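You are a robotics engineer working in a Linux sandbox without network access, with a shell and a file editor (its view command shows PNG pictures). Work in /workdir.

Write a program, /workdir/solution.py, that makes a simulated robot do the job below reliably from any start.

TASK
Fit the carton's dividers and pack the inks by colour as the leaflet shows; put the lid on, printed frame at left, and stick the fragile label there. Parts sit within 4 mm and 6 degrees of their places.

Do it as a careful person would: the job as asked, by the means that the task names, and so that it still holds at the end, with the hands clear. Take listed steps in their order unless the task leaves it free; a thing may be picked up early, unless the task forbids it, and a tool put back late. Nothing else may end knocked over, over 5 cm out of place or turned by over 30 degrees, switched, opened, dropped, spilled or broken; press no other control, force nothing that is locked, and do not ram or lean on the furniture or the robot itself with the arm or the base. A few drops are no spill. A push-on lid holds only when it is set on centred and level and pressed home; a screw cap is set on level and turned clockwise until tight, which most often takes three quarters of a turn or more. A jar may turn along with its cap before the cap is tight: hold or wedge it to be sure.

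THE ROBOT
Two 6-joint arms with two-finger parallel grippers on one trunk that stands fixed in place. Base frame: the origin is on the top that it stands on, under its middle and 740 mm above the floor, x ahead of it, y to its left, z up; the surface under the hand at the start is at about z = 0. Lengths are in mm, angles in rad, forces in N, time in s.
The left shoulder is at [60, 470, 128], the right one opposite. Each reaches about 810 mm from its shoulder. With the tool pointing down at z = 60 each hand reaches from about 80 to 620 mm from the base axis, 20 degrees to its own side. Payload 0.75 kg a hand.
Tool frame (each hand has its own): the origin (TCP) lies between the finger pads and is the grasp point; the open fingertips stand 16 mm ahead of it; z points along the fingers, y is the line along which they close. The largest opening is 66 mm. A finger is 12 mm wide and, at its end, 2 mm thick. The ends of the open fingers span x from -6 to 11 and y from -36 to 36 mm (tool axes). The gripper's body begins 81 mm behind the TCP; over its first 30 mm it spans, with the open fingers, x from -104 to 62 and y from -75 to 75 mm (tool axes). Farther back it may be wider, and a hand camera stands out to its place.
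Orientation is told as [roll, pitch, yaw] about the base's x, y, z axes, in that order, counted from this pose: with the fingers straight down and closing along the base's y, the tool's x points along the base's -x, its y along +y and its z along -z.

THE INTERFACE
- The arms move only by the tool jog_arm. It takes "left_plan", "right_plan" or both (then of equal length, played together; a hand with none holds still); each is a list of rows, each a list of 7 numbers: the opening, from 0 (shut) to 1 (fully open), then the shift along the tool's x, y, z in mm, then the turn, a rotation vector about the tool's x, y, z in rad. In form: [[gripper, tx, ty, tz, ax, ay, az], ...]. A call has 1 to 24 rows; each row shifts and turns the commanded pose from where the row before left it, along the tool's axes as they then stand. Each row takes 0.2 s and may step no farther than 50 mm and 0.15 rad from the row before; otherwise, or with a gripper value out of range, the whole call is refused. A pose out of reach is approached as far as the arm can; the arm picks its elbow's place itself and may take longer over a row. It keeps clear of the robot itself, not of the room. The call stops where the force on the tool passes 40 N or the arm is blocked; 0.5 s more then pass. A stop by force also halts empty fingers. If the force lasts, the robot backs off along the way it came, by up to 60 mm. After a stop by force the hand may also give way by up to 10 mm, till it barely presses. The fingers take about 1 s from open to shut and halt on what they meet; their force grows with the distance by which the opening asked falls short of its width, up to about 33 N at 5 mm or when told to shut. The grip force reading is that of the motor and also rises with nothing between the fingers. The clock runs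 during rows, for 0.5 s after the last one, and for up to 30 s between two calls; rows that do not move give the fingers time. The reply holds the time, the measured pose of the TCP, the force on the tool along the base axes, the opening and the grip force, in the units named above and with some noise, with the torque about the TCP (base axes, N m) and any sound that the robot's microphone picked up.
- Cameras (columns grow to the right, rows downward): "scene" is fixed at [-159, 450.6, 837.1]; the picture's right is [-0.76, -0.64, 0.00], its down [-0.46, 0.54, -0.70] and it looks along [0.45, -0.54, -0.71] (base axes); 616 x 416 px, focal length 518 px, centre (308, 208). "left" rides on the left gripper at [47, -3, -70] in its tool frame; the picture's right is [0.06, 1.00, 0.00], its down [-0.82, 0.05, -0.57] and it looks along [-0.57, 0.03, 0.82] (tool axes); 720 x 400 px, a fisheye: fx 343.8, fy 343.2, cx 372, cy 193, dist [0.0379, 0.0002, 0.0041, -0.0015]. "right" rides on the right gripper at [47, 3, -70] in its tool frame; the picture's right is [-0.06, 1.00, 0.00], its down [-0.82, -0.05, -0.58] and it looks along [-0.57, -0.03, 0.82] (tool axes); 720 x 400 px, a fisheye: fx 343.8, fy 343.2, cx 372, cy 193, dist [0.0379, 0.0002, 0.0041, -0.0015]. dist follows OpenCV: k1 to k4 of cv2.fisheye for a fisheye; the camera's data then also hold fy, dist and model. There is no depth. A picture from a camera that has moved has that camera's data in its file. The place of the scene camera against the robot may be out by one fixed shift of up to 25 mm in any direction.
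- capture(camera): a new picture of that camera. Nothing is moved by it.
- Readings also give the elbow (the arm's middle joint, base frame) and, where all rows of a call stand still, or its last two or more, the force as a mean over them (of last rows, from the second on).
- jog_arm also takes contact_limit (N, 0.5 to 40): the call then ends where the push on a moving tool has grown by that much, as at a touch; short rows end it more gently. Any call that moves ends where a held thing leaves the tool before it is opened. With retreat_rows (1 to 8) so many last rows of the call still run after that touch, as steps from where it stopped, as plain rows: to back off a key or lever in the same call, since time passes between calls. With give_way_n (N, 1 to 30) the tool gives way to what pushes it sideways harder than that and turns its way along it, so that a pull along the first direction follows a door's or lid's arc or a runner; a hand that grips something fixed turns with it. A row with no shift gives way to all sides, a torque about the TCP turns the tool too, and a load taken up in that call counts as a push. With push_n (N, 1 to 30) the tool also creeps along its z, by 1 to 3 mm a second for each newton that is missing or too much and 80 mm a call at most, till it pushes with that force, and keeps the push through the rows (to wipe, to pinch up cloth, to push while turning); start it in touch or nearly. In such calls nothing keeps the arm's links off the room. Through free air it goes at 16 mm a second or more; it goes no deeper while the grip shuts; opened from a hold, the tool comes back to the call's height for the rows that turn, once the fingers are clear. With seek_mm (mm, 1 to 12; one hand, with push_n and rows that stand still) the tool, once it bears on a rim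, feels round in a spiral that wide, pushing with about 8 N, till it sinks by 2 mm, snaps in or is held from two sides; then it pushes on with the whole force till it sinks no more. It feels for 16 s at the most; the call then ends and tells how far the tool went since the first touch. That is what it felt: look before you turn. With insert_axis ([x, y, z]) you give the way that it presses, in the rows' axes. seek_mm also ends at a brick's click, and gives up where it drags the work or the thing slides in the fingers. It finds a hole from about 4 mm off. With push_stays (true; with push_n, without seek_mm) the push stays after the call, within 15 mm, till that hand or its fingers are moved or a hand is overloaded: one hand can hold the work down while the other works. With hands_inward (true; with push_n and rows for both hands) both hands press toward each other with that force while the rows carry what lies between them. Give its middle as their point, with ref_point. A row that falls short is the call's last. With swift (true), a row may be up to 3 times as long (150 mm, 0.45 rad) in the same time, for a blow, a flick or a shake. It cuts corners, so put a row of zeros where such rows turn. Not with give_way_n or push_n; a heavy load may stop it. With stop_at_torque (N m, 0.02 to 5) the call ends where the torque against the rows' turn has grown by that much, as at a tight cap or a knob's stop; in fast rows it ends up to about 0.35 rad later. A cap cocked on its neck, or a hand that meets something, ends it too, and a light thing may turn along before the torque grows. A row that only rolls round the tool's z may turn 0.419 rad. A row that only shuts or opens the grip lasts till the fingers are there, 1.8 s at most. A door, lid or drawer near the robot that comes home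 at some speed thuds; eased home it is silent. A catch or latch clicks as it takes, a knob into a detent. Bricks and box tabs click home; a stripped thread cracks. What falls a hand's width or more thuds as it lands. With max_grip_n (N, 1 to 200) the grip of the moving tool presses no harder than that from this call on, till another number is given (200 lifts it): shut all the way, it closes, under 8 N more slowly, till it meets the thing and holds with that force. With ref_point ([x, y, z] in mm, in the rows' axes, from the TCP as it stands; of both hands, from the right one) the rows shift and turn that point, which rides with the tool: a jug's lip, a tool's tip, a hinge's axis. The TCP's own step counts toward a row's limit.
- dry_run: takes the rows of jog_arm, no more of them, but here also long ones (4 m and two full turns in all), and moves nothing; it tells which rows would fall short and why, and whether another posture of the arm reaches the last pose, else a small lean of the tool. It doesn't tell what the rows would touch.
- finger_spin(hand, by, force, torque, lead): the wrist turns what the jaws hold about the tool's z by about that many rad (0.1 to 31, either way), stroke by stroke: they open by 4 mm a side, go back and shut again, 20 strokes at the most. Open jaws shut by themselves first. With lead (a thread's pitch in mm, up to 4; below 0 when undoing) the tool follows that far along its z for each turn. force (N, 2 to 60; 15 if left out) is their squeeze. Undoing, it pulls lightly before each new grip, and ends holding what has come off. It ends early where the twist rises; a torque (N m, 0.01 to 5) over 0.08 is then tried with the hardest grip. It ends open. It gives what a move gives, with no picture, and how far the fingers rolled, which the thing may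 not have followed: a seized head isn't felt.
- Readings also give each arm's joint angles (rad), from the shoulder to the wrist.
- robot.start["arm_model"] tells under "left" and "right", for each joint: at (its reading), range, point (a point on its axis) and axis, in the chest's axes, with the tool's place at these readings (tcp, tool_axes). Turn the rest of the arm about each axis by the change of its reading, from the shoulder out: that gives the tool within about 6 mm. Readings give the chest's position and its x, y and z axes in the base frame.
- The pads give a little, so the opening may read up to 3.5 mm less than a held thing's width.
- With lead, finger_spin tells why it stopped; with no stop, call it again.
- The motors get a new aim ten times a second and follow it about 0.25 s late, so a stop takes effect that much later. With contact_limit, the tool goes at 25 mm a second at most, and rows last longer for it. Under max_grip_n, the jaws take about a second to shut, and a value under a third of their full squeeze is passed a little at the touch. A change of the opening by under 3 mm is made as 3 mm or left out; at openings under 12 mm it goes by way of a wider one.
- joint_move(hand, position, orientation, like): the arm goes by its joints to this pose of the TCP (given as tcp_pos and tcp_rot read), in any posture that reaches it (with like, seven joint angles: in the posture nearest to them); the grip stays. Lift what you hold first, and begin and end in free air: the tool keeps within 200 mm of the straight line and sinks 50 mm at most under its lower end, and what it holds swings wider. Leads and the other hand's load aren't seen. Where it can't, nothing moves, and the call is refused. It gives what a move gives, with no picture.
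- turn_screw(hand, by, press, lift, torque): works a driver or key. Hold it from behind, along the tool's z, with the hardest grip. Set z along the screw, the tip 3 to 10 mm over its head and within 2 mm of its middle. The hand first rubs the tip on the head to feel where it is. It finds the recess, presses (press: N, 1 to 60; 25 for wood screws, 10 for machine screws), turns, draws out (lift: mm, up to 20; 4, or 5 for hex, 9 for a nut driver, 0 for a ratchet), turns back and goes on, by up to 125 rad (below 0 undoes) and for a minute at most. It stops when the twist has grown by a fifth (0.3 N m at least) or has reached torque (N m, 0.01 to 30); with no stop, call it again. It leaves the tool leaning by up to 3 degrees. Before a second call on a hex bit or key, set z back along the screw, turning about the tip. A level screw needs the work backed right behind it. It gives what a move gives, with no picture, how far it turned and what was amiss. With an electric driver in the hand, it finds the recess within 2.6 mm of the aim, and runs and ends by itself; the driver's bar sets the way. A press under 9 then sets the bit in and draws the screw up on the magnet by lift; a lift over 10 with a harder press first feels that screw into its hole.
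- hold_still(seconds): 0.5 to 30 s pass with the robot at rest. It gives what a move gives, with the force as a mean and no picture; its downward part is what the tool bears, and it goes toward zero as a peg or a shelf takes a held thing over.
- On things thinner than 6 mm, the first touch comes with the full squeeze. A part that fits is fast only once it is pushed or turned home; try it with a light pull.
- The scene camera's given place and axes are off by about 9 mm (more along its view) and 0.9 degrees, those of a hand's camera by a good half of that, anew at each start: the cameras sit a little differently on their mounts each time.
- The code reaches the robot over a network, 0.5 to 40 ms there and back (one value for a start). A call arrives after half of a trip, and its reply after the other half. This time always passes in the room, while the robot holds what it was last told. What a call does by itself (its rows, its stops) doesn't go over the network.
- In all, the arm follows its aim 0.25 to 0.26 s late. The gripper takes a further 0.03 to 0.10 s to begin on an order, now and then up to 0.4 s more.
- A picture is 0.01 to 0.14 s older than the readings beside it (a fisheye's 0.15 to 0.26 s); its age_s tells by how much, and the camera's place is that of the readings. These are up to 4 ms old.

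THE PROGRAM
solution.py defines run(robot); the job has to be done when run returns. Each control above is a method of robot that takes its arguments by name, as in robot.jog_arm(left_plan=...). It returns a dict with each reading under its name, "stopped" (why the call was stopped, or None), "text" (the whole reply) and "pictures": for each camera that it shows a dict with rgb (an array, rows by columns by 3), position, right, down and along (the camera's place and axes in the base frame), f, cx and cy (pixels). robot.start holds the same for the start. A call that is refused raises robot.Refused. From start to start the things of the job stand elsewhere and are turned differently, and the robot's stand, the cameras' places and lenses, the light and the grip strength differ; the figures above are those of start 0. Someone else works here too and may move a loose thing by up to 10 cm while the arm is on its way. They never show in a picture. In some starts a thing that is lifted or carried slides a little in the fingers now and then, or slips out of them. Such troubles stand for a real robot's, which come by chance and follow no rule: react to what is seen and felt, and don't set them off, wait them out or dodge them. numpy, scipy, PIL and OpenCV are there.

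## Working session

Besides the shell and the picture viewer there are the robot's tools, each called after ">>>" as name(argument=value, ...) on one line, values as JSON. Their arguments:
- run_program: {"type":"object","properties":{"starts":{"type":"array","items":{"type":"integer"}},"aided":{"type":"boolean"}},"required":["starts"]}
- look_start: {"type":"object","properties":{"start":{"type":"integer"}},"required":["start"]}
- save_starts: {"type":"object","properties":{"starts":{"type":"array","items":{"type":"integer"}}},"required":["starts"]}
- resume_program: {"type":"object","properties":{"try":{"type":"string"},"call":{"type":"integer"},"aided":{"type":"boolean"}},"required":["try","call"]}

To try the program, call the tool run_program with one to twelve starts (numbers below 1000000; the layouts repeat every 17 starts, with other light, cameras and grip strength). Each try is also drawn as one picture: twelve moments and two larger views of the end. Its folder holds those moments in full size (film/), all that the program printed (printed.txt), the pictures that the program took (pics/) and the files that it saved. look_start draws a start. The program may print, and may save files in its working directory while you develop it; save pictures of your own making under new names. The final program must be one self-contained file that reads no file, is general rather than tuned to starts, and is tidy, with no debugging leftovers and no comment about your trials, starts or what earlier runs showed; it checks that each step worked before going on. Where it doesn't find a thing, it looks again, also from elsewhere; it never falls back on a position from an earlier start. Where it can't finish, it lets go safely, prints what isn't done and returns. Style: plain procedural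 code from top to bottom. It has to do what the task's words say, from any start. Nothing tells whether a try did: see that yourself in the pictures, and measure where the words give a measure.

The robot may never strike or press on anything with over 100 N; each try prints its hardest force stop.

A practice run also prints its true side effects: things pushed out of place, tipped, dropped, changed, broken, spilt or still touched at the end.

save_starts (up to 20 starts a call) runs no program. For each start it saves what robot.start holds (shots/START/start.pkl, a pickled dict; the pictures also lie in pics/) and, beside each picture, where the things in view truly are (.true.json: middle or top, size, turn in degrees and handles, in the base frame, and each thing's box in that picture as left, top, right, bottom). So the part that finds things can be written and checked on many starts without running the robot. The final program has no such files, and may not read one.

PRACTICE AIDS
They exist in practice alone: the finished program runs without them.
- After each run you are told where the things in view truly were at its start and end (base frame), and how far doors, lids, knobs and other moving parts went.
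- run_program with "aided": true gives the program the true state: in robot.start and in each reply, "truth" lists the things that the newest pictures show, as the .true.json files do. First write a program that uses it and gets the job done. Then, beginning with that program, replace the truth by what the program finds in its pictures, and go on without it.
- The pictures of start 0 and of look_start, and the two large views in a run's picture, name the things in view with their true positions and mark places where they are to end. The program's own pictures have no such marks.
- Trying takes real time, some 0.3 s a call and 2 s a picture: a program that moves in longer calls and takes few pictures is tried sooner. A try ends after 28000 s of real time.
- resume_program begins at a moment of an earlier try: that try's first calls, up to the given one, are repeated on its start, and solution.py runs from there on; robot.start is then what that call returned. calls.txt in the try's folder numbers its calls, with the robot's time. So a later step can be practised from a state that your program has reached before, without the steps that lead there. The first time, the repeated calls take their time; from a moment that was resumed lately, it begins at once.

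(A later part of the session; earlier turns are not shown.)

View /tmp/mont.png

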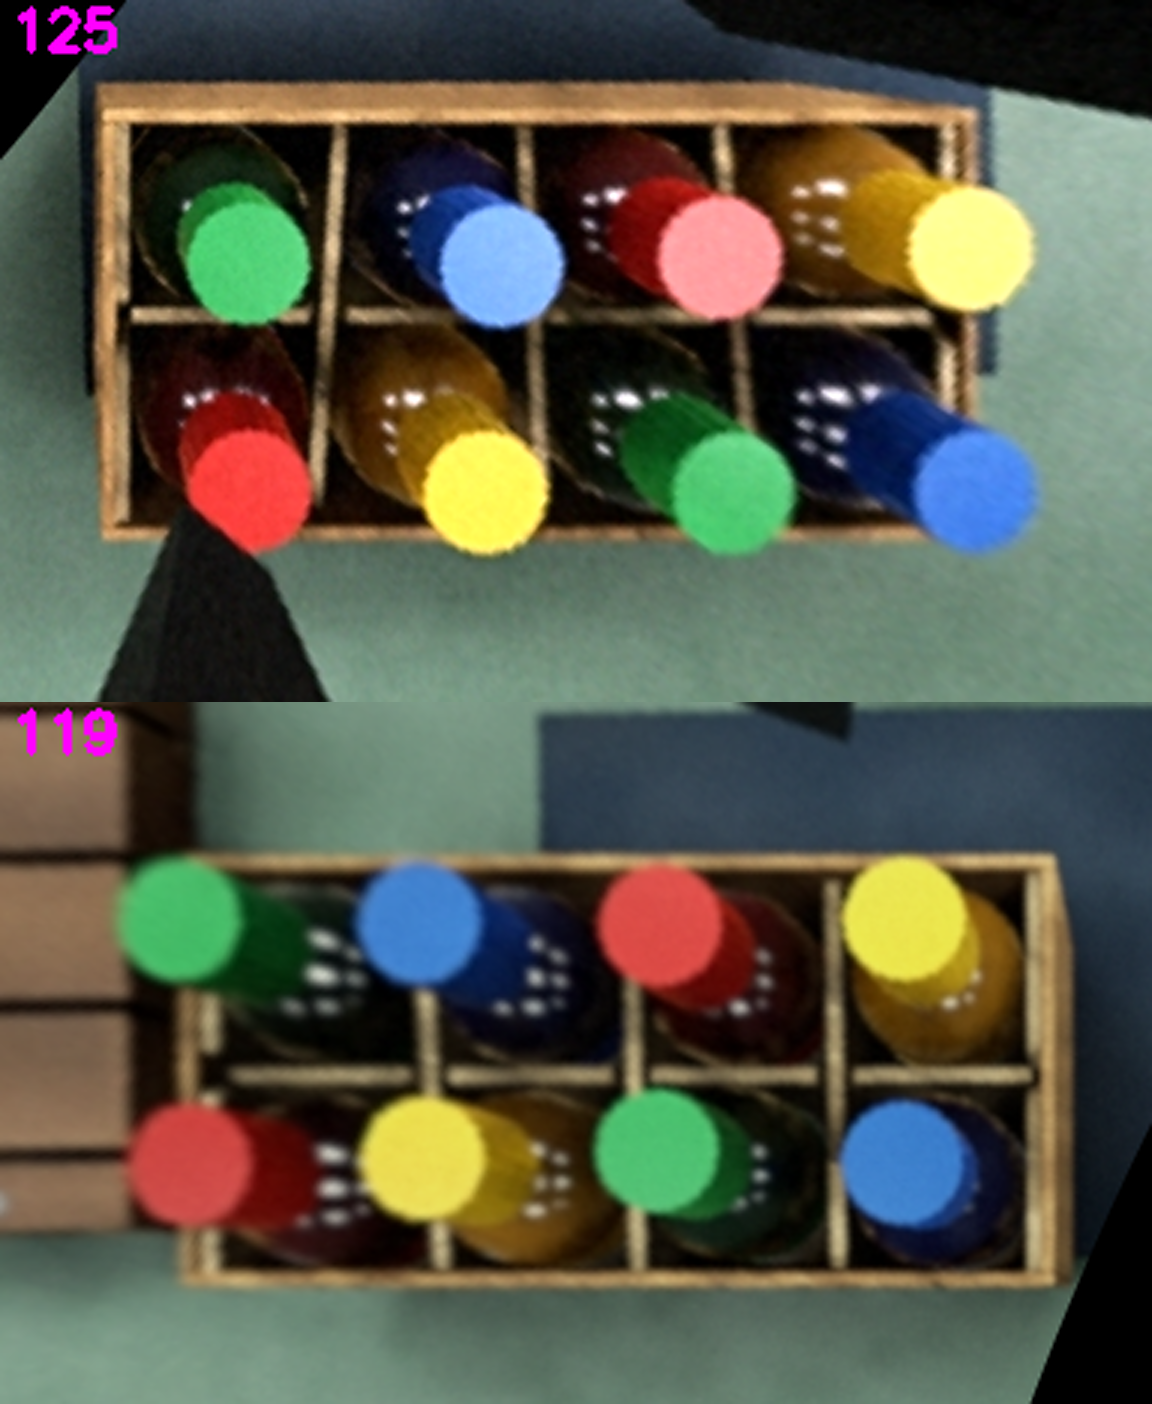

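View /workdir/runs/043_start125/film.png

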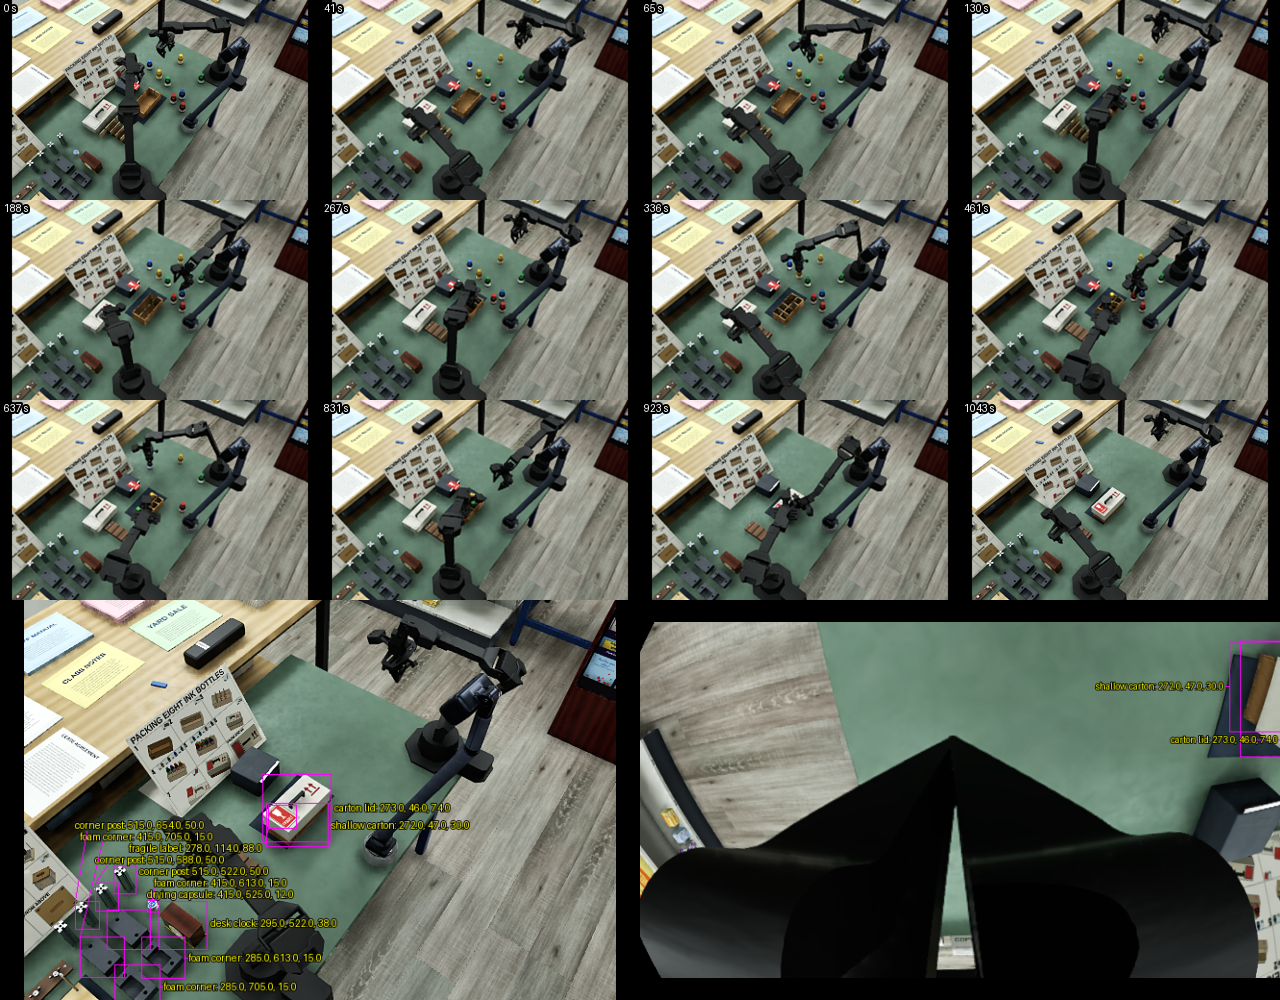

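```bash
cd /workdir
cat > /tmp/sheet.py <<'E'
import cv2,glob,numpy as np,sys
for s in sys.argv[1:]:
    F=sorted(glob.glob('/workdir/runs/043_start%s/pics/*.png'%s),key=lambda f:int(f.split('/')[-1].split('_')[0]))
    F=[f for f in F if int(f.split('/')[-1].split('_')[0])>45]
    I=[]
    for f in F:
        i=cv2.resize(cv2.imread(f),(216,120),interpolation=cv2.INTER_AREA);n=f.split('/')[-1][:-4].split('_')
        cv2.putText(i,n[0]+n[1][0],(2,14),0,.5,(255,0,255),2);I.append(i)
    while len(I)%8: I.append(np.zeros_like(I[0]))
    cv2.imwrite('/tmp/sheet_%s.png'%s,np.vstack([np.hstack(I[k:k+8]) for k in range(0,len(I),8)]))
E
python3 /tmp/sheet.py 116 117 118 119 120 121 122 123 124 125 126 127; sed -n 1195,1342p solution.py; sed -n 1394,1506p solution.py
```

```text
    return distance(standing([sighting], thing["pose"]), thing["pose"]) < 6


def close_on(plan, check):
    """Brings the open fingers round the thing, with or without a last check, and shuts them.
    Tells whether they hold it."""
    hand, thing, kind = plan["hand"], plan["thing"], KINDS[plan["thing"]["kind"]]
    target = thing["pose"] @ plan["turn from"] @ plan["grip"]
    ready, arms[hand]["opening"] = target @ pose((0, 0, -33)), gape(thing)
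    height = kind["carry"] if thing["kind"] == "label" else 130
    if not travel(hand, ready, height) or (check and not is_still_there(hand, thing)):
        return False
    approach(hand, ready, target)
    miss = twist(inv(target) @ tool_now(hand))
    if np.all(np.abs(miss[:3]) < (4, 5, 5)):
        width = set_fingers(hand, 0, max_grip_n=33 if thing.get("askew") else kind["squeeze"])
        if 0.4 * kind["width"] - 0.3 < width < kind["width"] + 2.5:
            plan.update(held=inv(plan["putting grip"] @ pose((miss[0], 0, miss[2]), (0, miss[4], 0))), width=width)
            return True
        set_fingers(hand, gape(thing))
    slide(hand, ready)
    return False


def take(thing, goal):
    """Grips a thing so that it can be brought to a goal, and lifts it. Gives the plan, with the thing's pose
    in the tool frame."""
    for _ in range(8):
        plan, before, askew = choose(thing, goal), thing["pose"], thing.get("askew")
        if "hand" not in plan:
            place = None if askew else stopover(thing, goal)
            if place is not None:
                move(thing, place)
            elif askew or thing.get("hard to reach"):
                break
            else:
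                thing["hard to reach"] = True
            continue
        hand, target = plan["hand"], before @ plan["turn from"] @ plan["grip"]
        if not askew:
            look_at(hand, thing, SIDE[hand] * 1.2 if thing["kind"] == "label" else heading(target) + np.pi)
            if thing.get("askew"):
                raise Slipped(hand)
        if distance(thing["pose"], before) > 10:
            continue
        if close_on(plan, not askew):
            plan["from"], arms[hand]["holds"] = thing["pose"], plan
            thing.update(holder=None, askew=False)
            slide(hand, raised(tool_now(hand), KINDS[thing["kind"]]["rise"]), 8)
            return plan
        thing.setdefault("failed", []).append(target)
        if askew:
            raise Slipped(hand)
    raise Stuck("could not grip the " + thing["name"])


def bring(plan, way, goal):
    """Carries the held thing to where its way into a goal begins. Tells whether it got there."""
    return travel(plan["hand"], way_in(way, goal)[0] @ inv(plan["held"]), KINDS[plan["thing"]["kind"]]["carry"])


def line_up(hand, start, end, tolerance):
    """Comes down from one pose to another, and over again while the tool ends beside it by more than a tolerance
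    that grows from try to try. Tells whether the way is free."""
    for again in range(6):
        if again:
            slide(hand, start)
        free = approach(hand, start, end)
        if not free or norm((tool_now(hand) - end)[:2, 3]) < tolerance + 0.2 * again:
            break
    return free


def lower(plan, way, goal):
    """Lowers the held thing into its goal, till it is pressed down there or rests on something else, and gives the
    height at which it stays. A bottle has play in its cell, so past the rim it is lined up again, and set down
    lightly."""
    hand = plan["hand"]
    tools = [place @ inv(plan["held"]) for place in way_in(way, goal) + [raised(goal, -1 if way is INTO_CELL else -7)]]
    free = approach(hand, *tools[:2]) if way is SET_DOWN else line_up(hand, *tools[:2], 1.7)
    for start, end in zip(tools[1:-1], tools[2:-1]):
        free = free and approach(hand, start, end, 0)
    if free and way is INTO_CELL:
        line_up(hand, *tools[-2:], 1.1)
    elif free:
        approach(hand, *tools[-2:], 0)
    height = (tool_now(hand) @ plan["held"] - goal)[2, 3]
    ease(hand)
    return height


def let_go(hand):
    """Opens the fingers a little and lifts them clear."""
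    kind, arms[hand]["holds"] = arms[hand]["holds"]["thing"]["kind"], None
    set_fingers(hand, KINDS[kind]["width"] + 10)
    slide(hand, raised(tool_now(hand), 28))


def put_down(plan, place, turn):
    """Stands the held thing at a place outside the carton, and lets go of it."""
    for sidestep in SIDESTEPS[2:]:
        goal = pose((*sidestep, 0)) @ place @ turn
        if not bring(plan, SET_DOWN, goal):
            raise Stuck("could not put the " + plan["thing"]["name"] + " down")
        if lower(plan, SET_DOWN, goal) < (10 if "divider" in plan["thing"]["kind"] else 25):
            break
    let_go(plan["hand"])
    put_at(plan["thing"], place)


def recover(hand, thing):
    """Finds a thing that has slipped out of a hand or has got away from it."""
    plan, arms[hand]["holds"] = arms[hand]["holds"], None
    if plan and thing["kind"] != "label":
        lost_at = tool_now(hand) @ plan["held"]
        put_at(thing, upright(*lost_at[:2, 3], KINDS[thing["kind"]]["foot"], heading(lost_at)))
        world["knocked"] = True
    if thing["kind"] in ("bottle", "lid"):
        find_fallen(thing)
    else:
        look_at(hand, thing, least=0.75)


def move(thing, goal):
    """Stands a thing elsewhere on the table."""
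    for _ in range(5):
        try:
            plan = take(thing, goal)
            put_down(plan, goal, plan["turn to"])
        except Slipped as slip:
            recover(slip.args[0], thing)
            continue
        look_at(plan["hand"], thing)
        if norm((thing["pose"] - goal)[:2, 3]) < 30 and not thing["askew"]:
            return
    raise Stuck("could not move the " + thing["name"])


def stand_up(thing):
    """Stands a fallen thing on its foot again, at a place nearby that has room for a leaning hand."""
    places = (free_places(thing, 40) or free_places(thing, 10))[:160:7]
    if not places:
        raise Stuck("no room to stand the " + thing["name"] + " up")
    move(thing, max(places, key=lambda place: choose(thing, place)["mark"]))


# ---------------------------------------------------------------- fitting things in

def hover(plan, base, seat):
    """Holds the thing over its seat, wherever the base has got to. Tells whether the hand can go on from there."""
    def goal():
        return base["pose"] @ seat @ plan["turn to"]

    def reaches():
        return putting_comfort(plan["hand"], plan["thing"], goal(), inv(plan["held"])) > -125

    for attempt in range(4):
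        if not (reaches() and bring(plan, KINDS[plan["thing"]["kind"]]["way_in"], goal())):
            break
        if observe(plan, base, attempt):
            return reaches()
    return False


def insert(plan, seat):
    """Lowers the held thing into its seat in the carton, trying again where it comes down on a rim.
    A bottle may have swung in the fingers then, so it is soon given up to be gripped anew."""
    carton, is_bottle = world["carton"], plan["thing"]["kind"] == "bottle"
    for sidestep in SIDESTEPS[:2] if is_bottle else SIDESTEPS:
        if not hover(plan, carton, seat):
            break
        goal = pose((*sidestep, 0)) @ carton["pose"] @ seat @ plan["turn to"]
        if lower(plan, KINDS[plan["thing"]["kind"]]["way_in"], goal) < (15 if is_bottle else 9):
            return True
        slide(plan["hand"], raised(tool_now(plan["hand"]), 25), 8)
    return False


def is_seated(hand, thing, base, within=4, degrees=6):
    """Whether the thing is seen within so many mm and degrees of its seat; in doubt the hand looks from other sides.
    It can't lie below its seat, nor can a divider shift along its length. A cap is too small to tell its height."""
    top, yaw = UP * KINDS[thing["kind"]]["bodies"][-1][5], heading(tool_now(hand)) + np.pi
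    spread = (0.1 if "divider" in thing["kind"] else 2, 2, 0.5 if thing["kind"] == "bottle" else 5, 0.03, 0.03, 0.02)
    for turn in (0, 1.2, -1.2):
        shot = look_at(hand, base, yaw + turn)
        expected = inv(camera(shot)) @ thing["pose"]
        sighting = sight(shot, thing, expected, spread)
        if quality(sighting) > 0.55 and thing["holder"]:
            off = inv(expected) @ sighting["seen_as"]
            x, y, z = carried(off, top) - top
            if max(np.hypot(x, y), z) < within and norm(twist(off)[3:]) < np.radians(degrees):
                return True
    return False


def fit_in(thing, seat):
    """Brings a thing to its seat in the carton, and checks that it sits there. Gives up a bottle that has fallen."""
    carton = world["carton"]
    for within in (3.1, 3.4, 3.7, 4, 4, 4, 4):
        if thing["kind"] == "bottle" and (thing.get("askew") or world.get("knocked")):
            return False
        if thing.get("askew"):
            stand_up(thing)
            find_fallen(thing)
        try:
            hand = choose(thing, carton["pose"] @ seat).get("hand", "left")
            if carton["seen by"] != hand:
                look_at(hand, carton)
            plan = take(thing, carton["pose"] @ seat)
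            if not insert(plan, seat):
                put_down(plan, plan["from"], plan["turn from"])
                continue
        except Slipped as slip:
            recover(slip.args[0], thing)
            continue
        let_go(plan["hand"])
        thing.update(holder=carton, seat=seat @ plan["turn to"])
        put_at(carton, carton["pose"])
        seated = is_seated(plan["hand"], thing, thing if thing["kind"] == "lid" else carton, within)
        if seated:
            return True
    raise Stuck("could not fit the " + thing["name"])


def square_dividers():
    """A falling bottle can turn a short divider in its slot. Shutting the fingers on it sets it square again."""
    for short in [thing for thing in things if thing["kind"] == "short divider"]:
        plan = choose(short, short["pose"])
        for _ in range(3):
            if "hand" not in plan or is_seated(plan["hand"], short, world["carton"], degrees=3.5):
                break
            if close_on(plan, False):
                arms[plan["hand"]]["holds"] = plan
                let_go(plan["hand"])


def pack_inks():
    """Fills the cells as the leaflet shows. A bottle that has fallen over on the table waits till the others have made
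    room round it; one that has fallen on the carton is taken off at once."""
    bottles = [thing for thing in things if thing["kind"] == "bottle"]
    seats = [(colour, upright(x, y, FLOOR)) for x, y, colour in CELLS]
    for _ in range(40):
        ready = [(i, k) for i, (colour, _) in enumerate(seats) for k, bottle in enumerate(bottles)
                 if bottle["colour"] == colour and not bottle.get("askew")]
        on_top = [bottle for bottle in bottles if is_over(middle_of(bottle), world["carton"], 22)]
        if on_top:
            stand_up(on_top[0])
        elif world.pop("knocked", False):
            square_dividers()
        elif not ready:
            find_fallen(bottles[0])
            stand_up(bottles[0])
        elif fit_in(bottles[ready[0][1]], seats[ready[0][0]][1]):
            del seats[ready[0][0]], bottles[ready[0][1]]
        if not seats:
            return
    raise Stuck("could not pack the " + bottles[0]["name"])


# ---------------------------------------------------------------- the label
```

View /tmp/sheet_119.png

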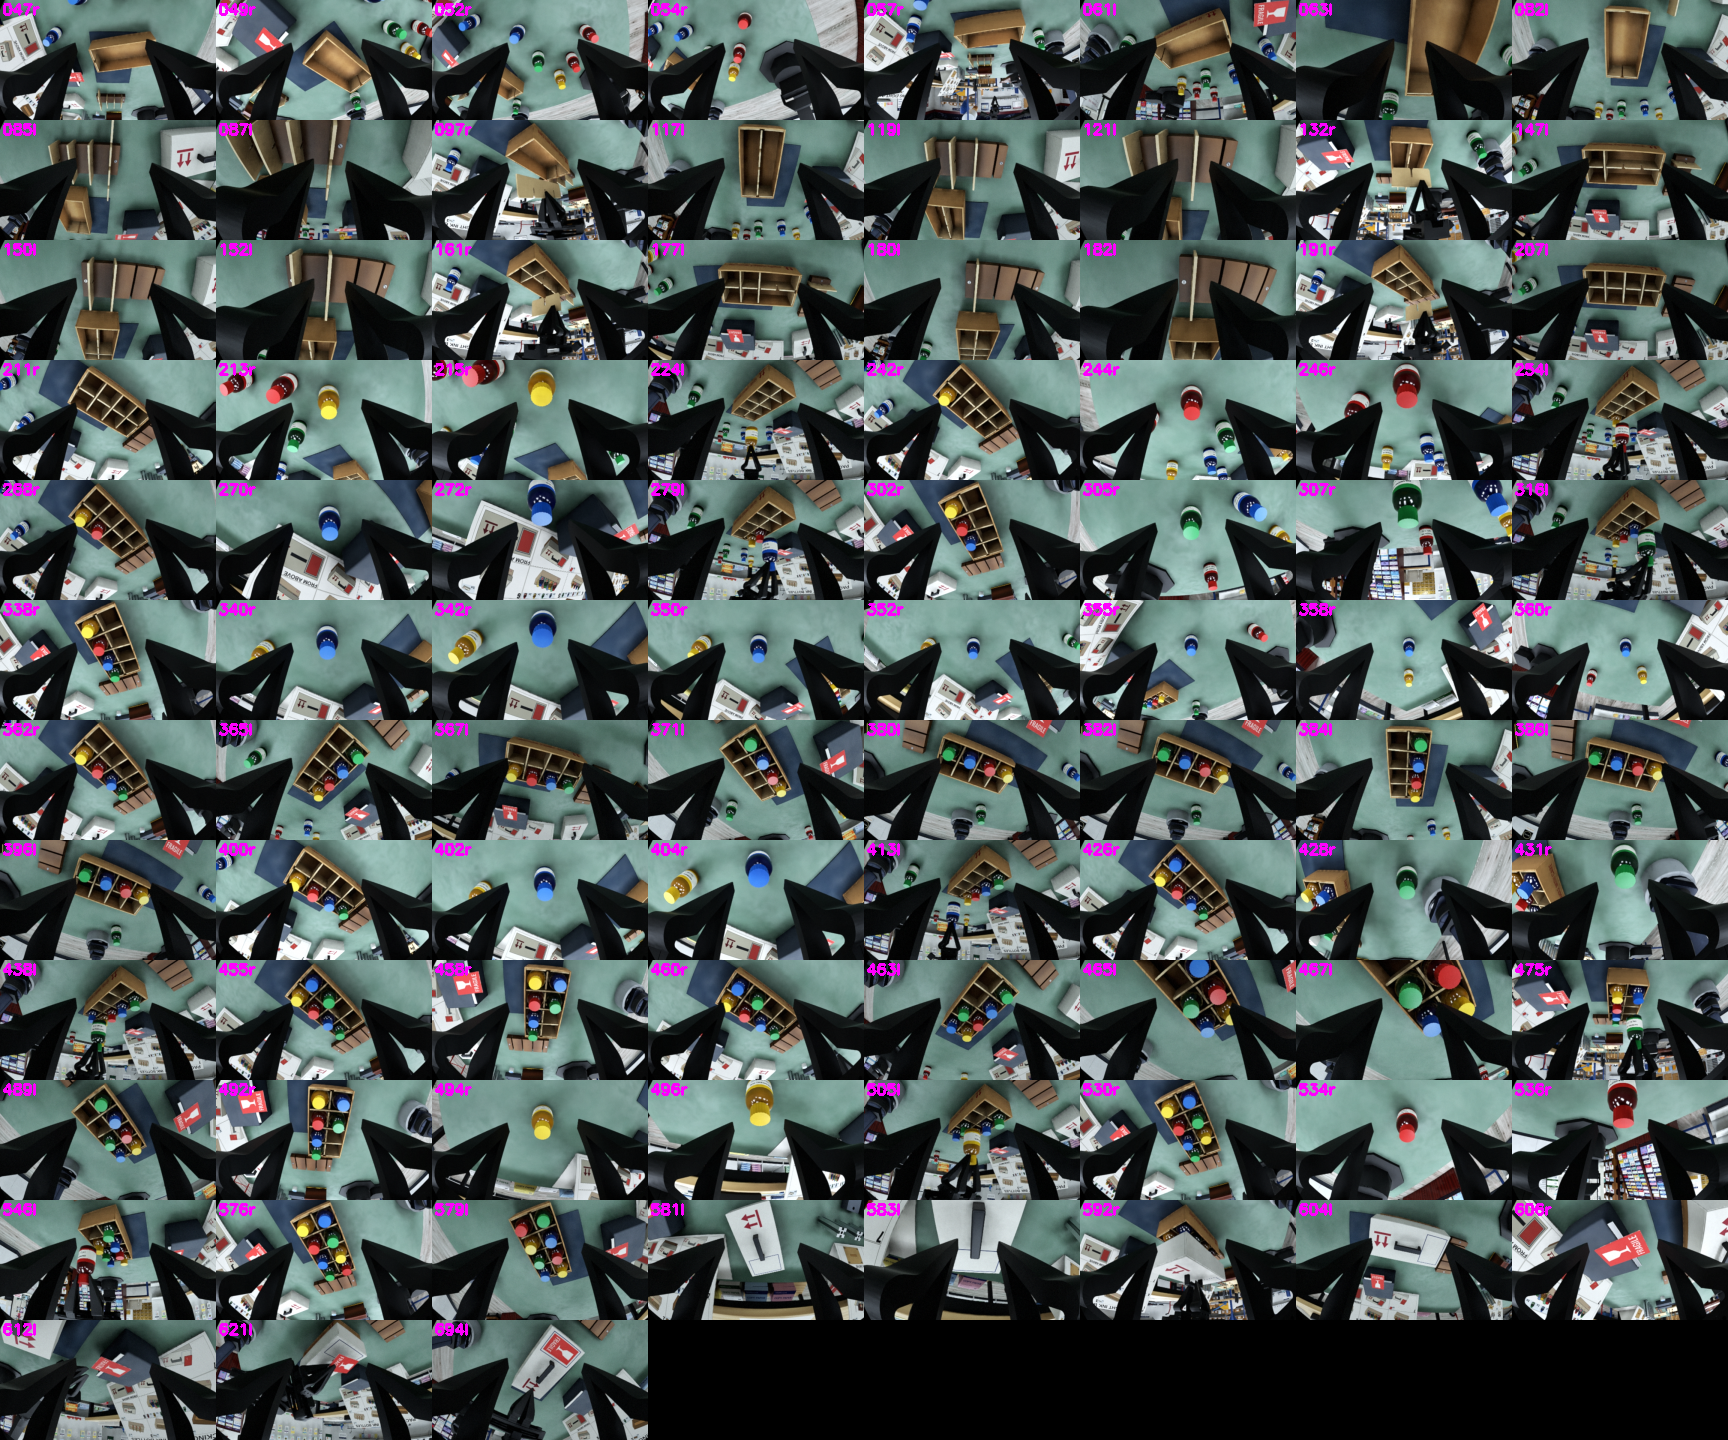

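View /tmp/sheet_122.png

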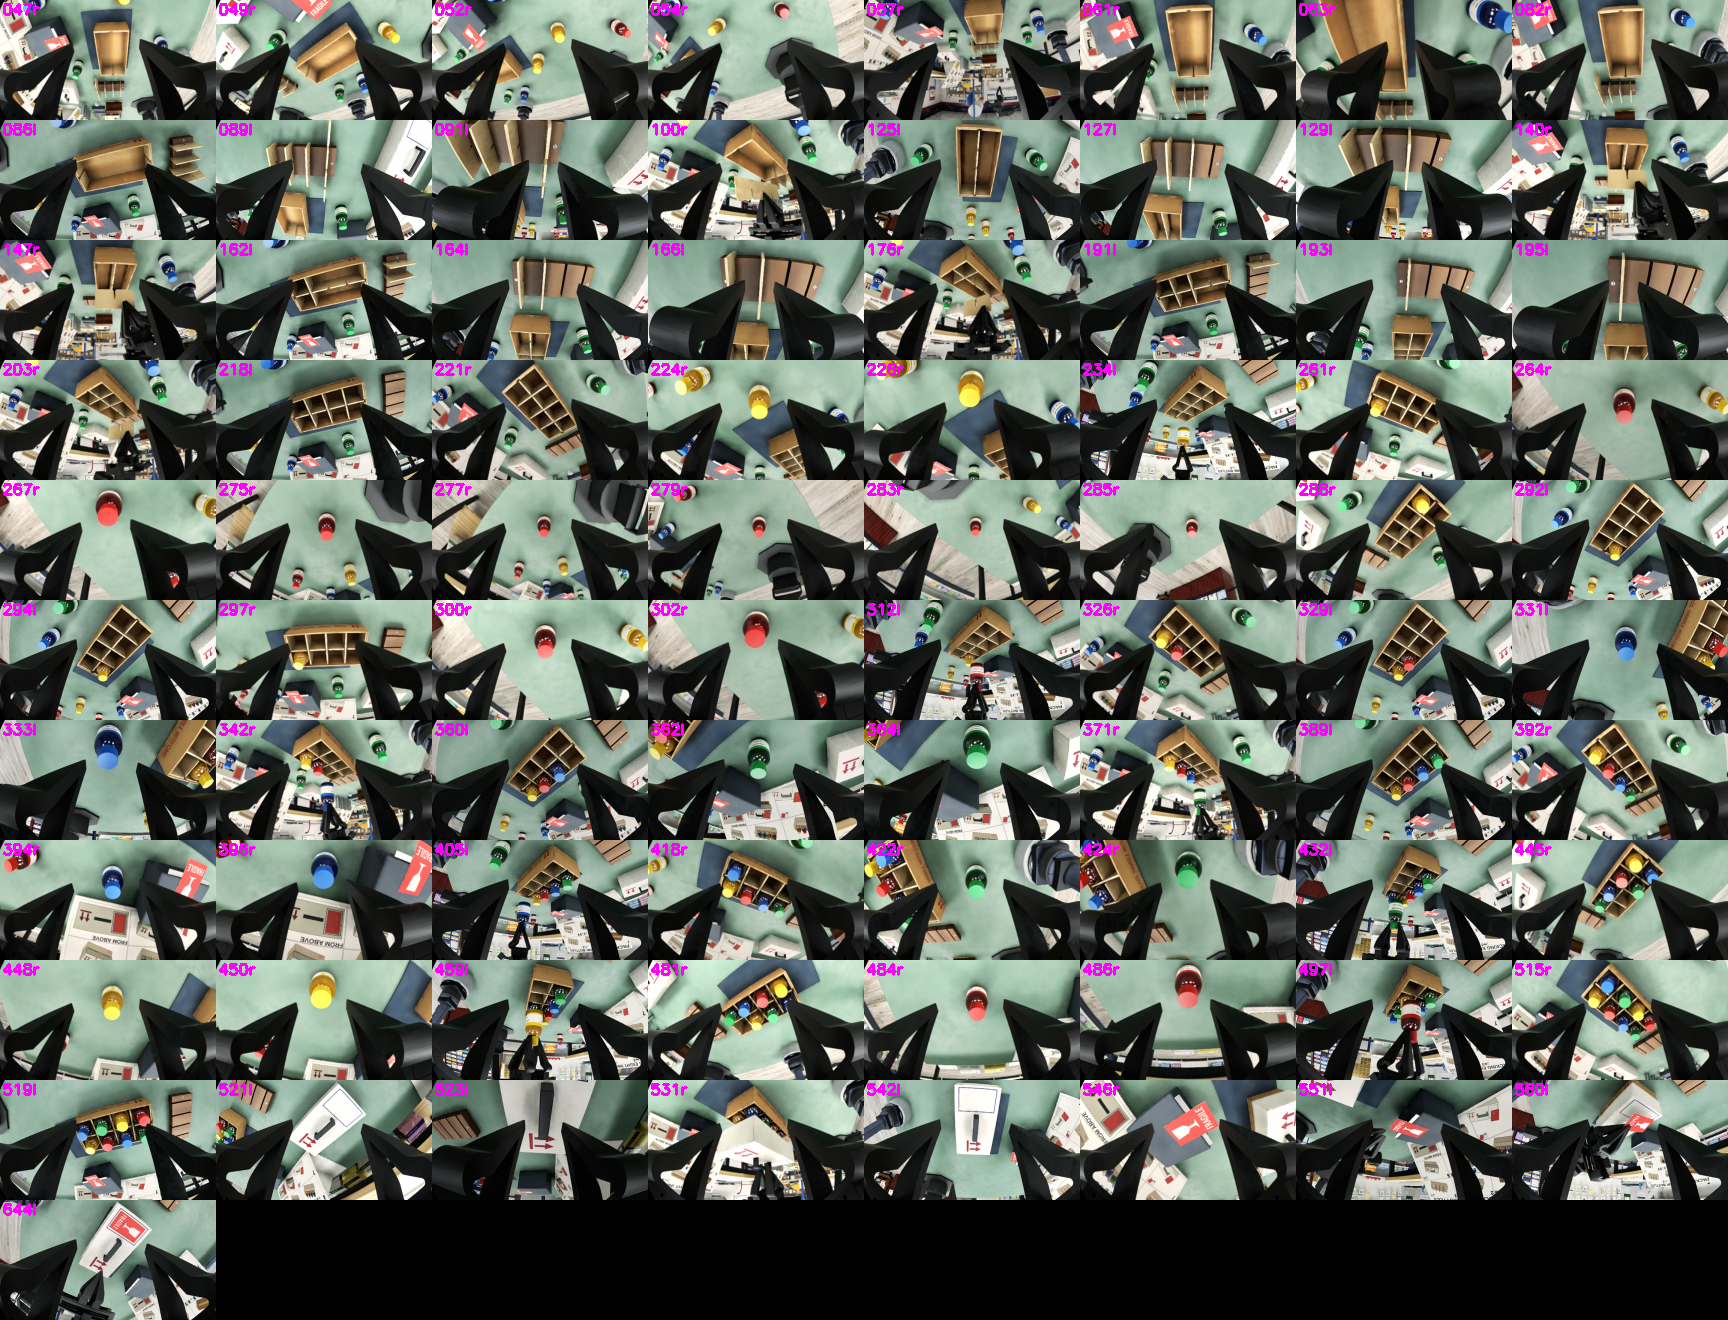

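View /tmp/sheet_125.png

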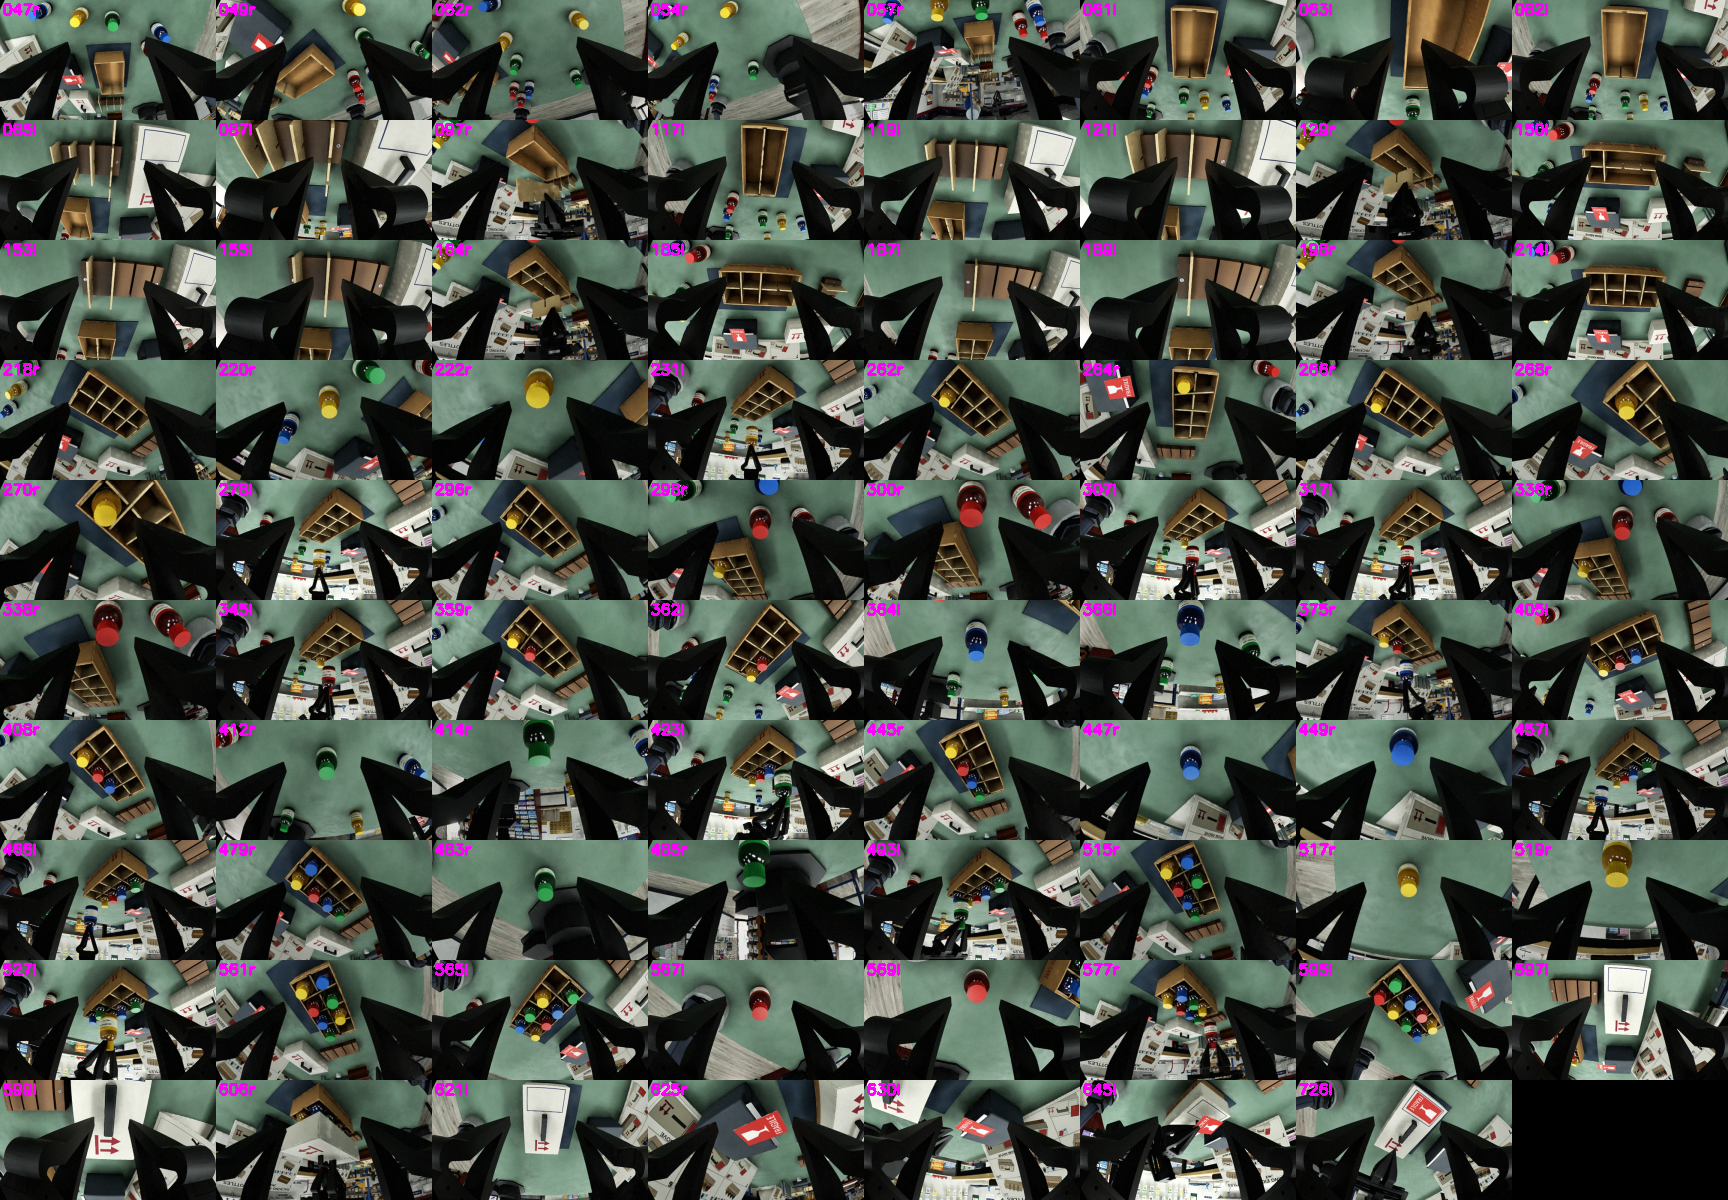

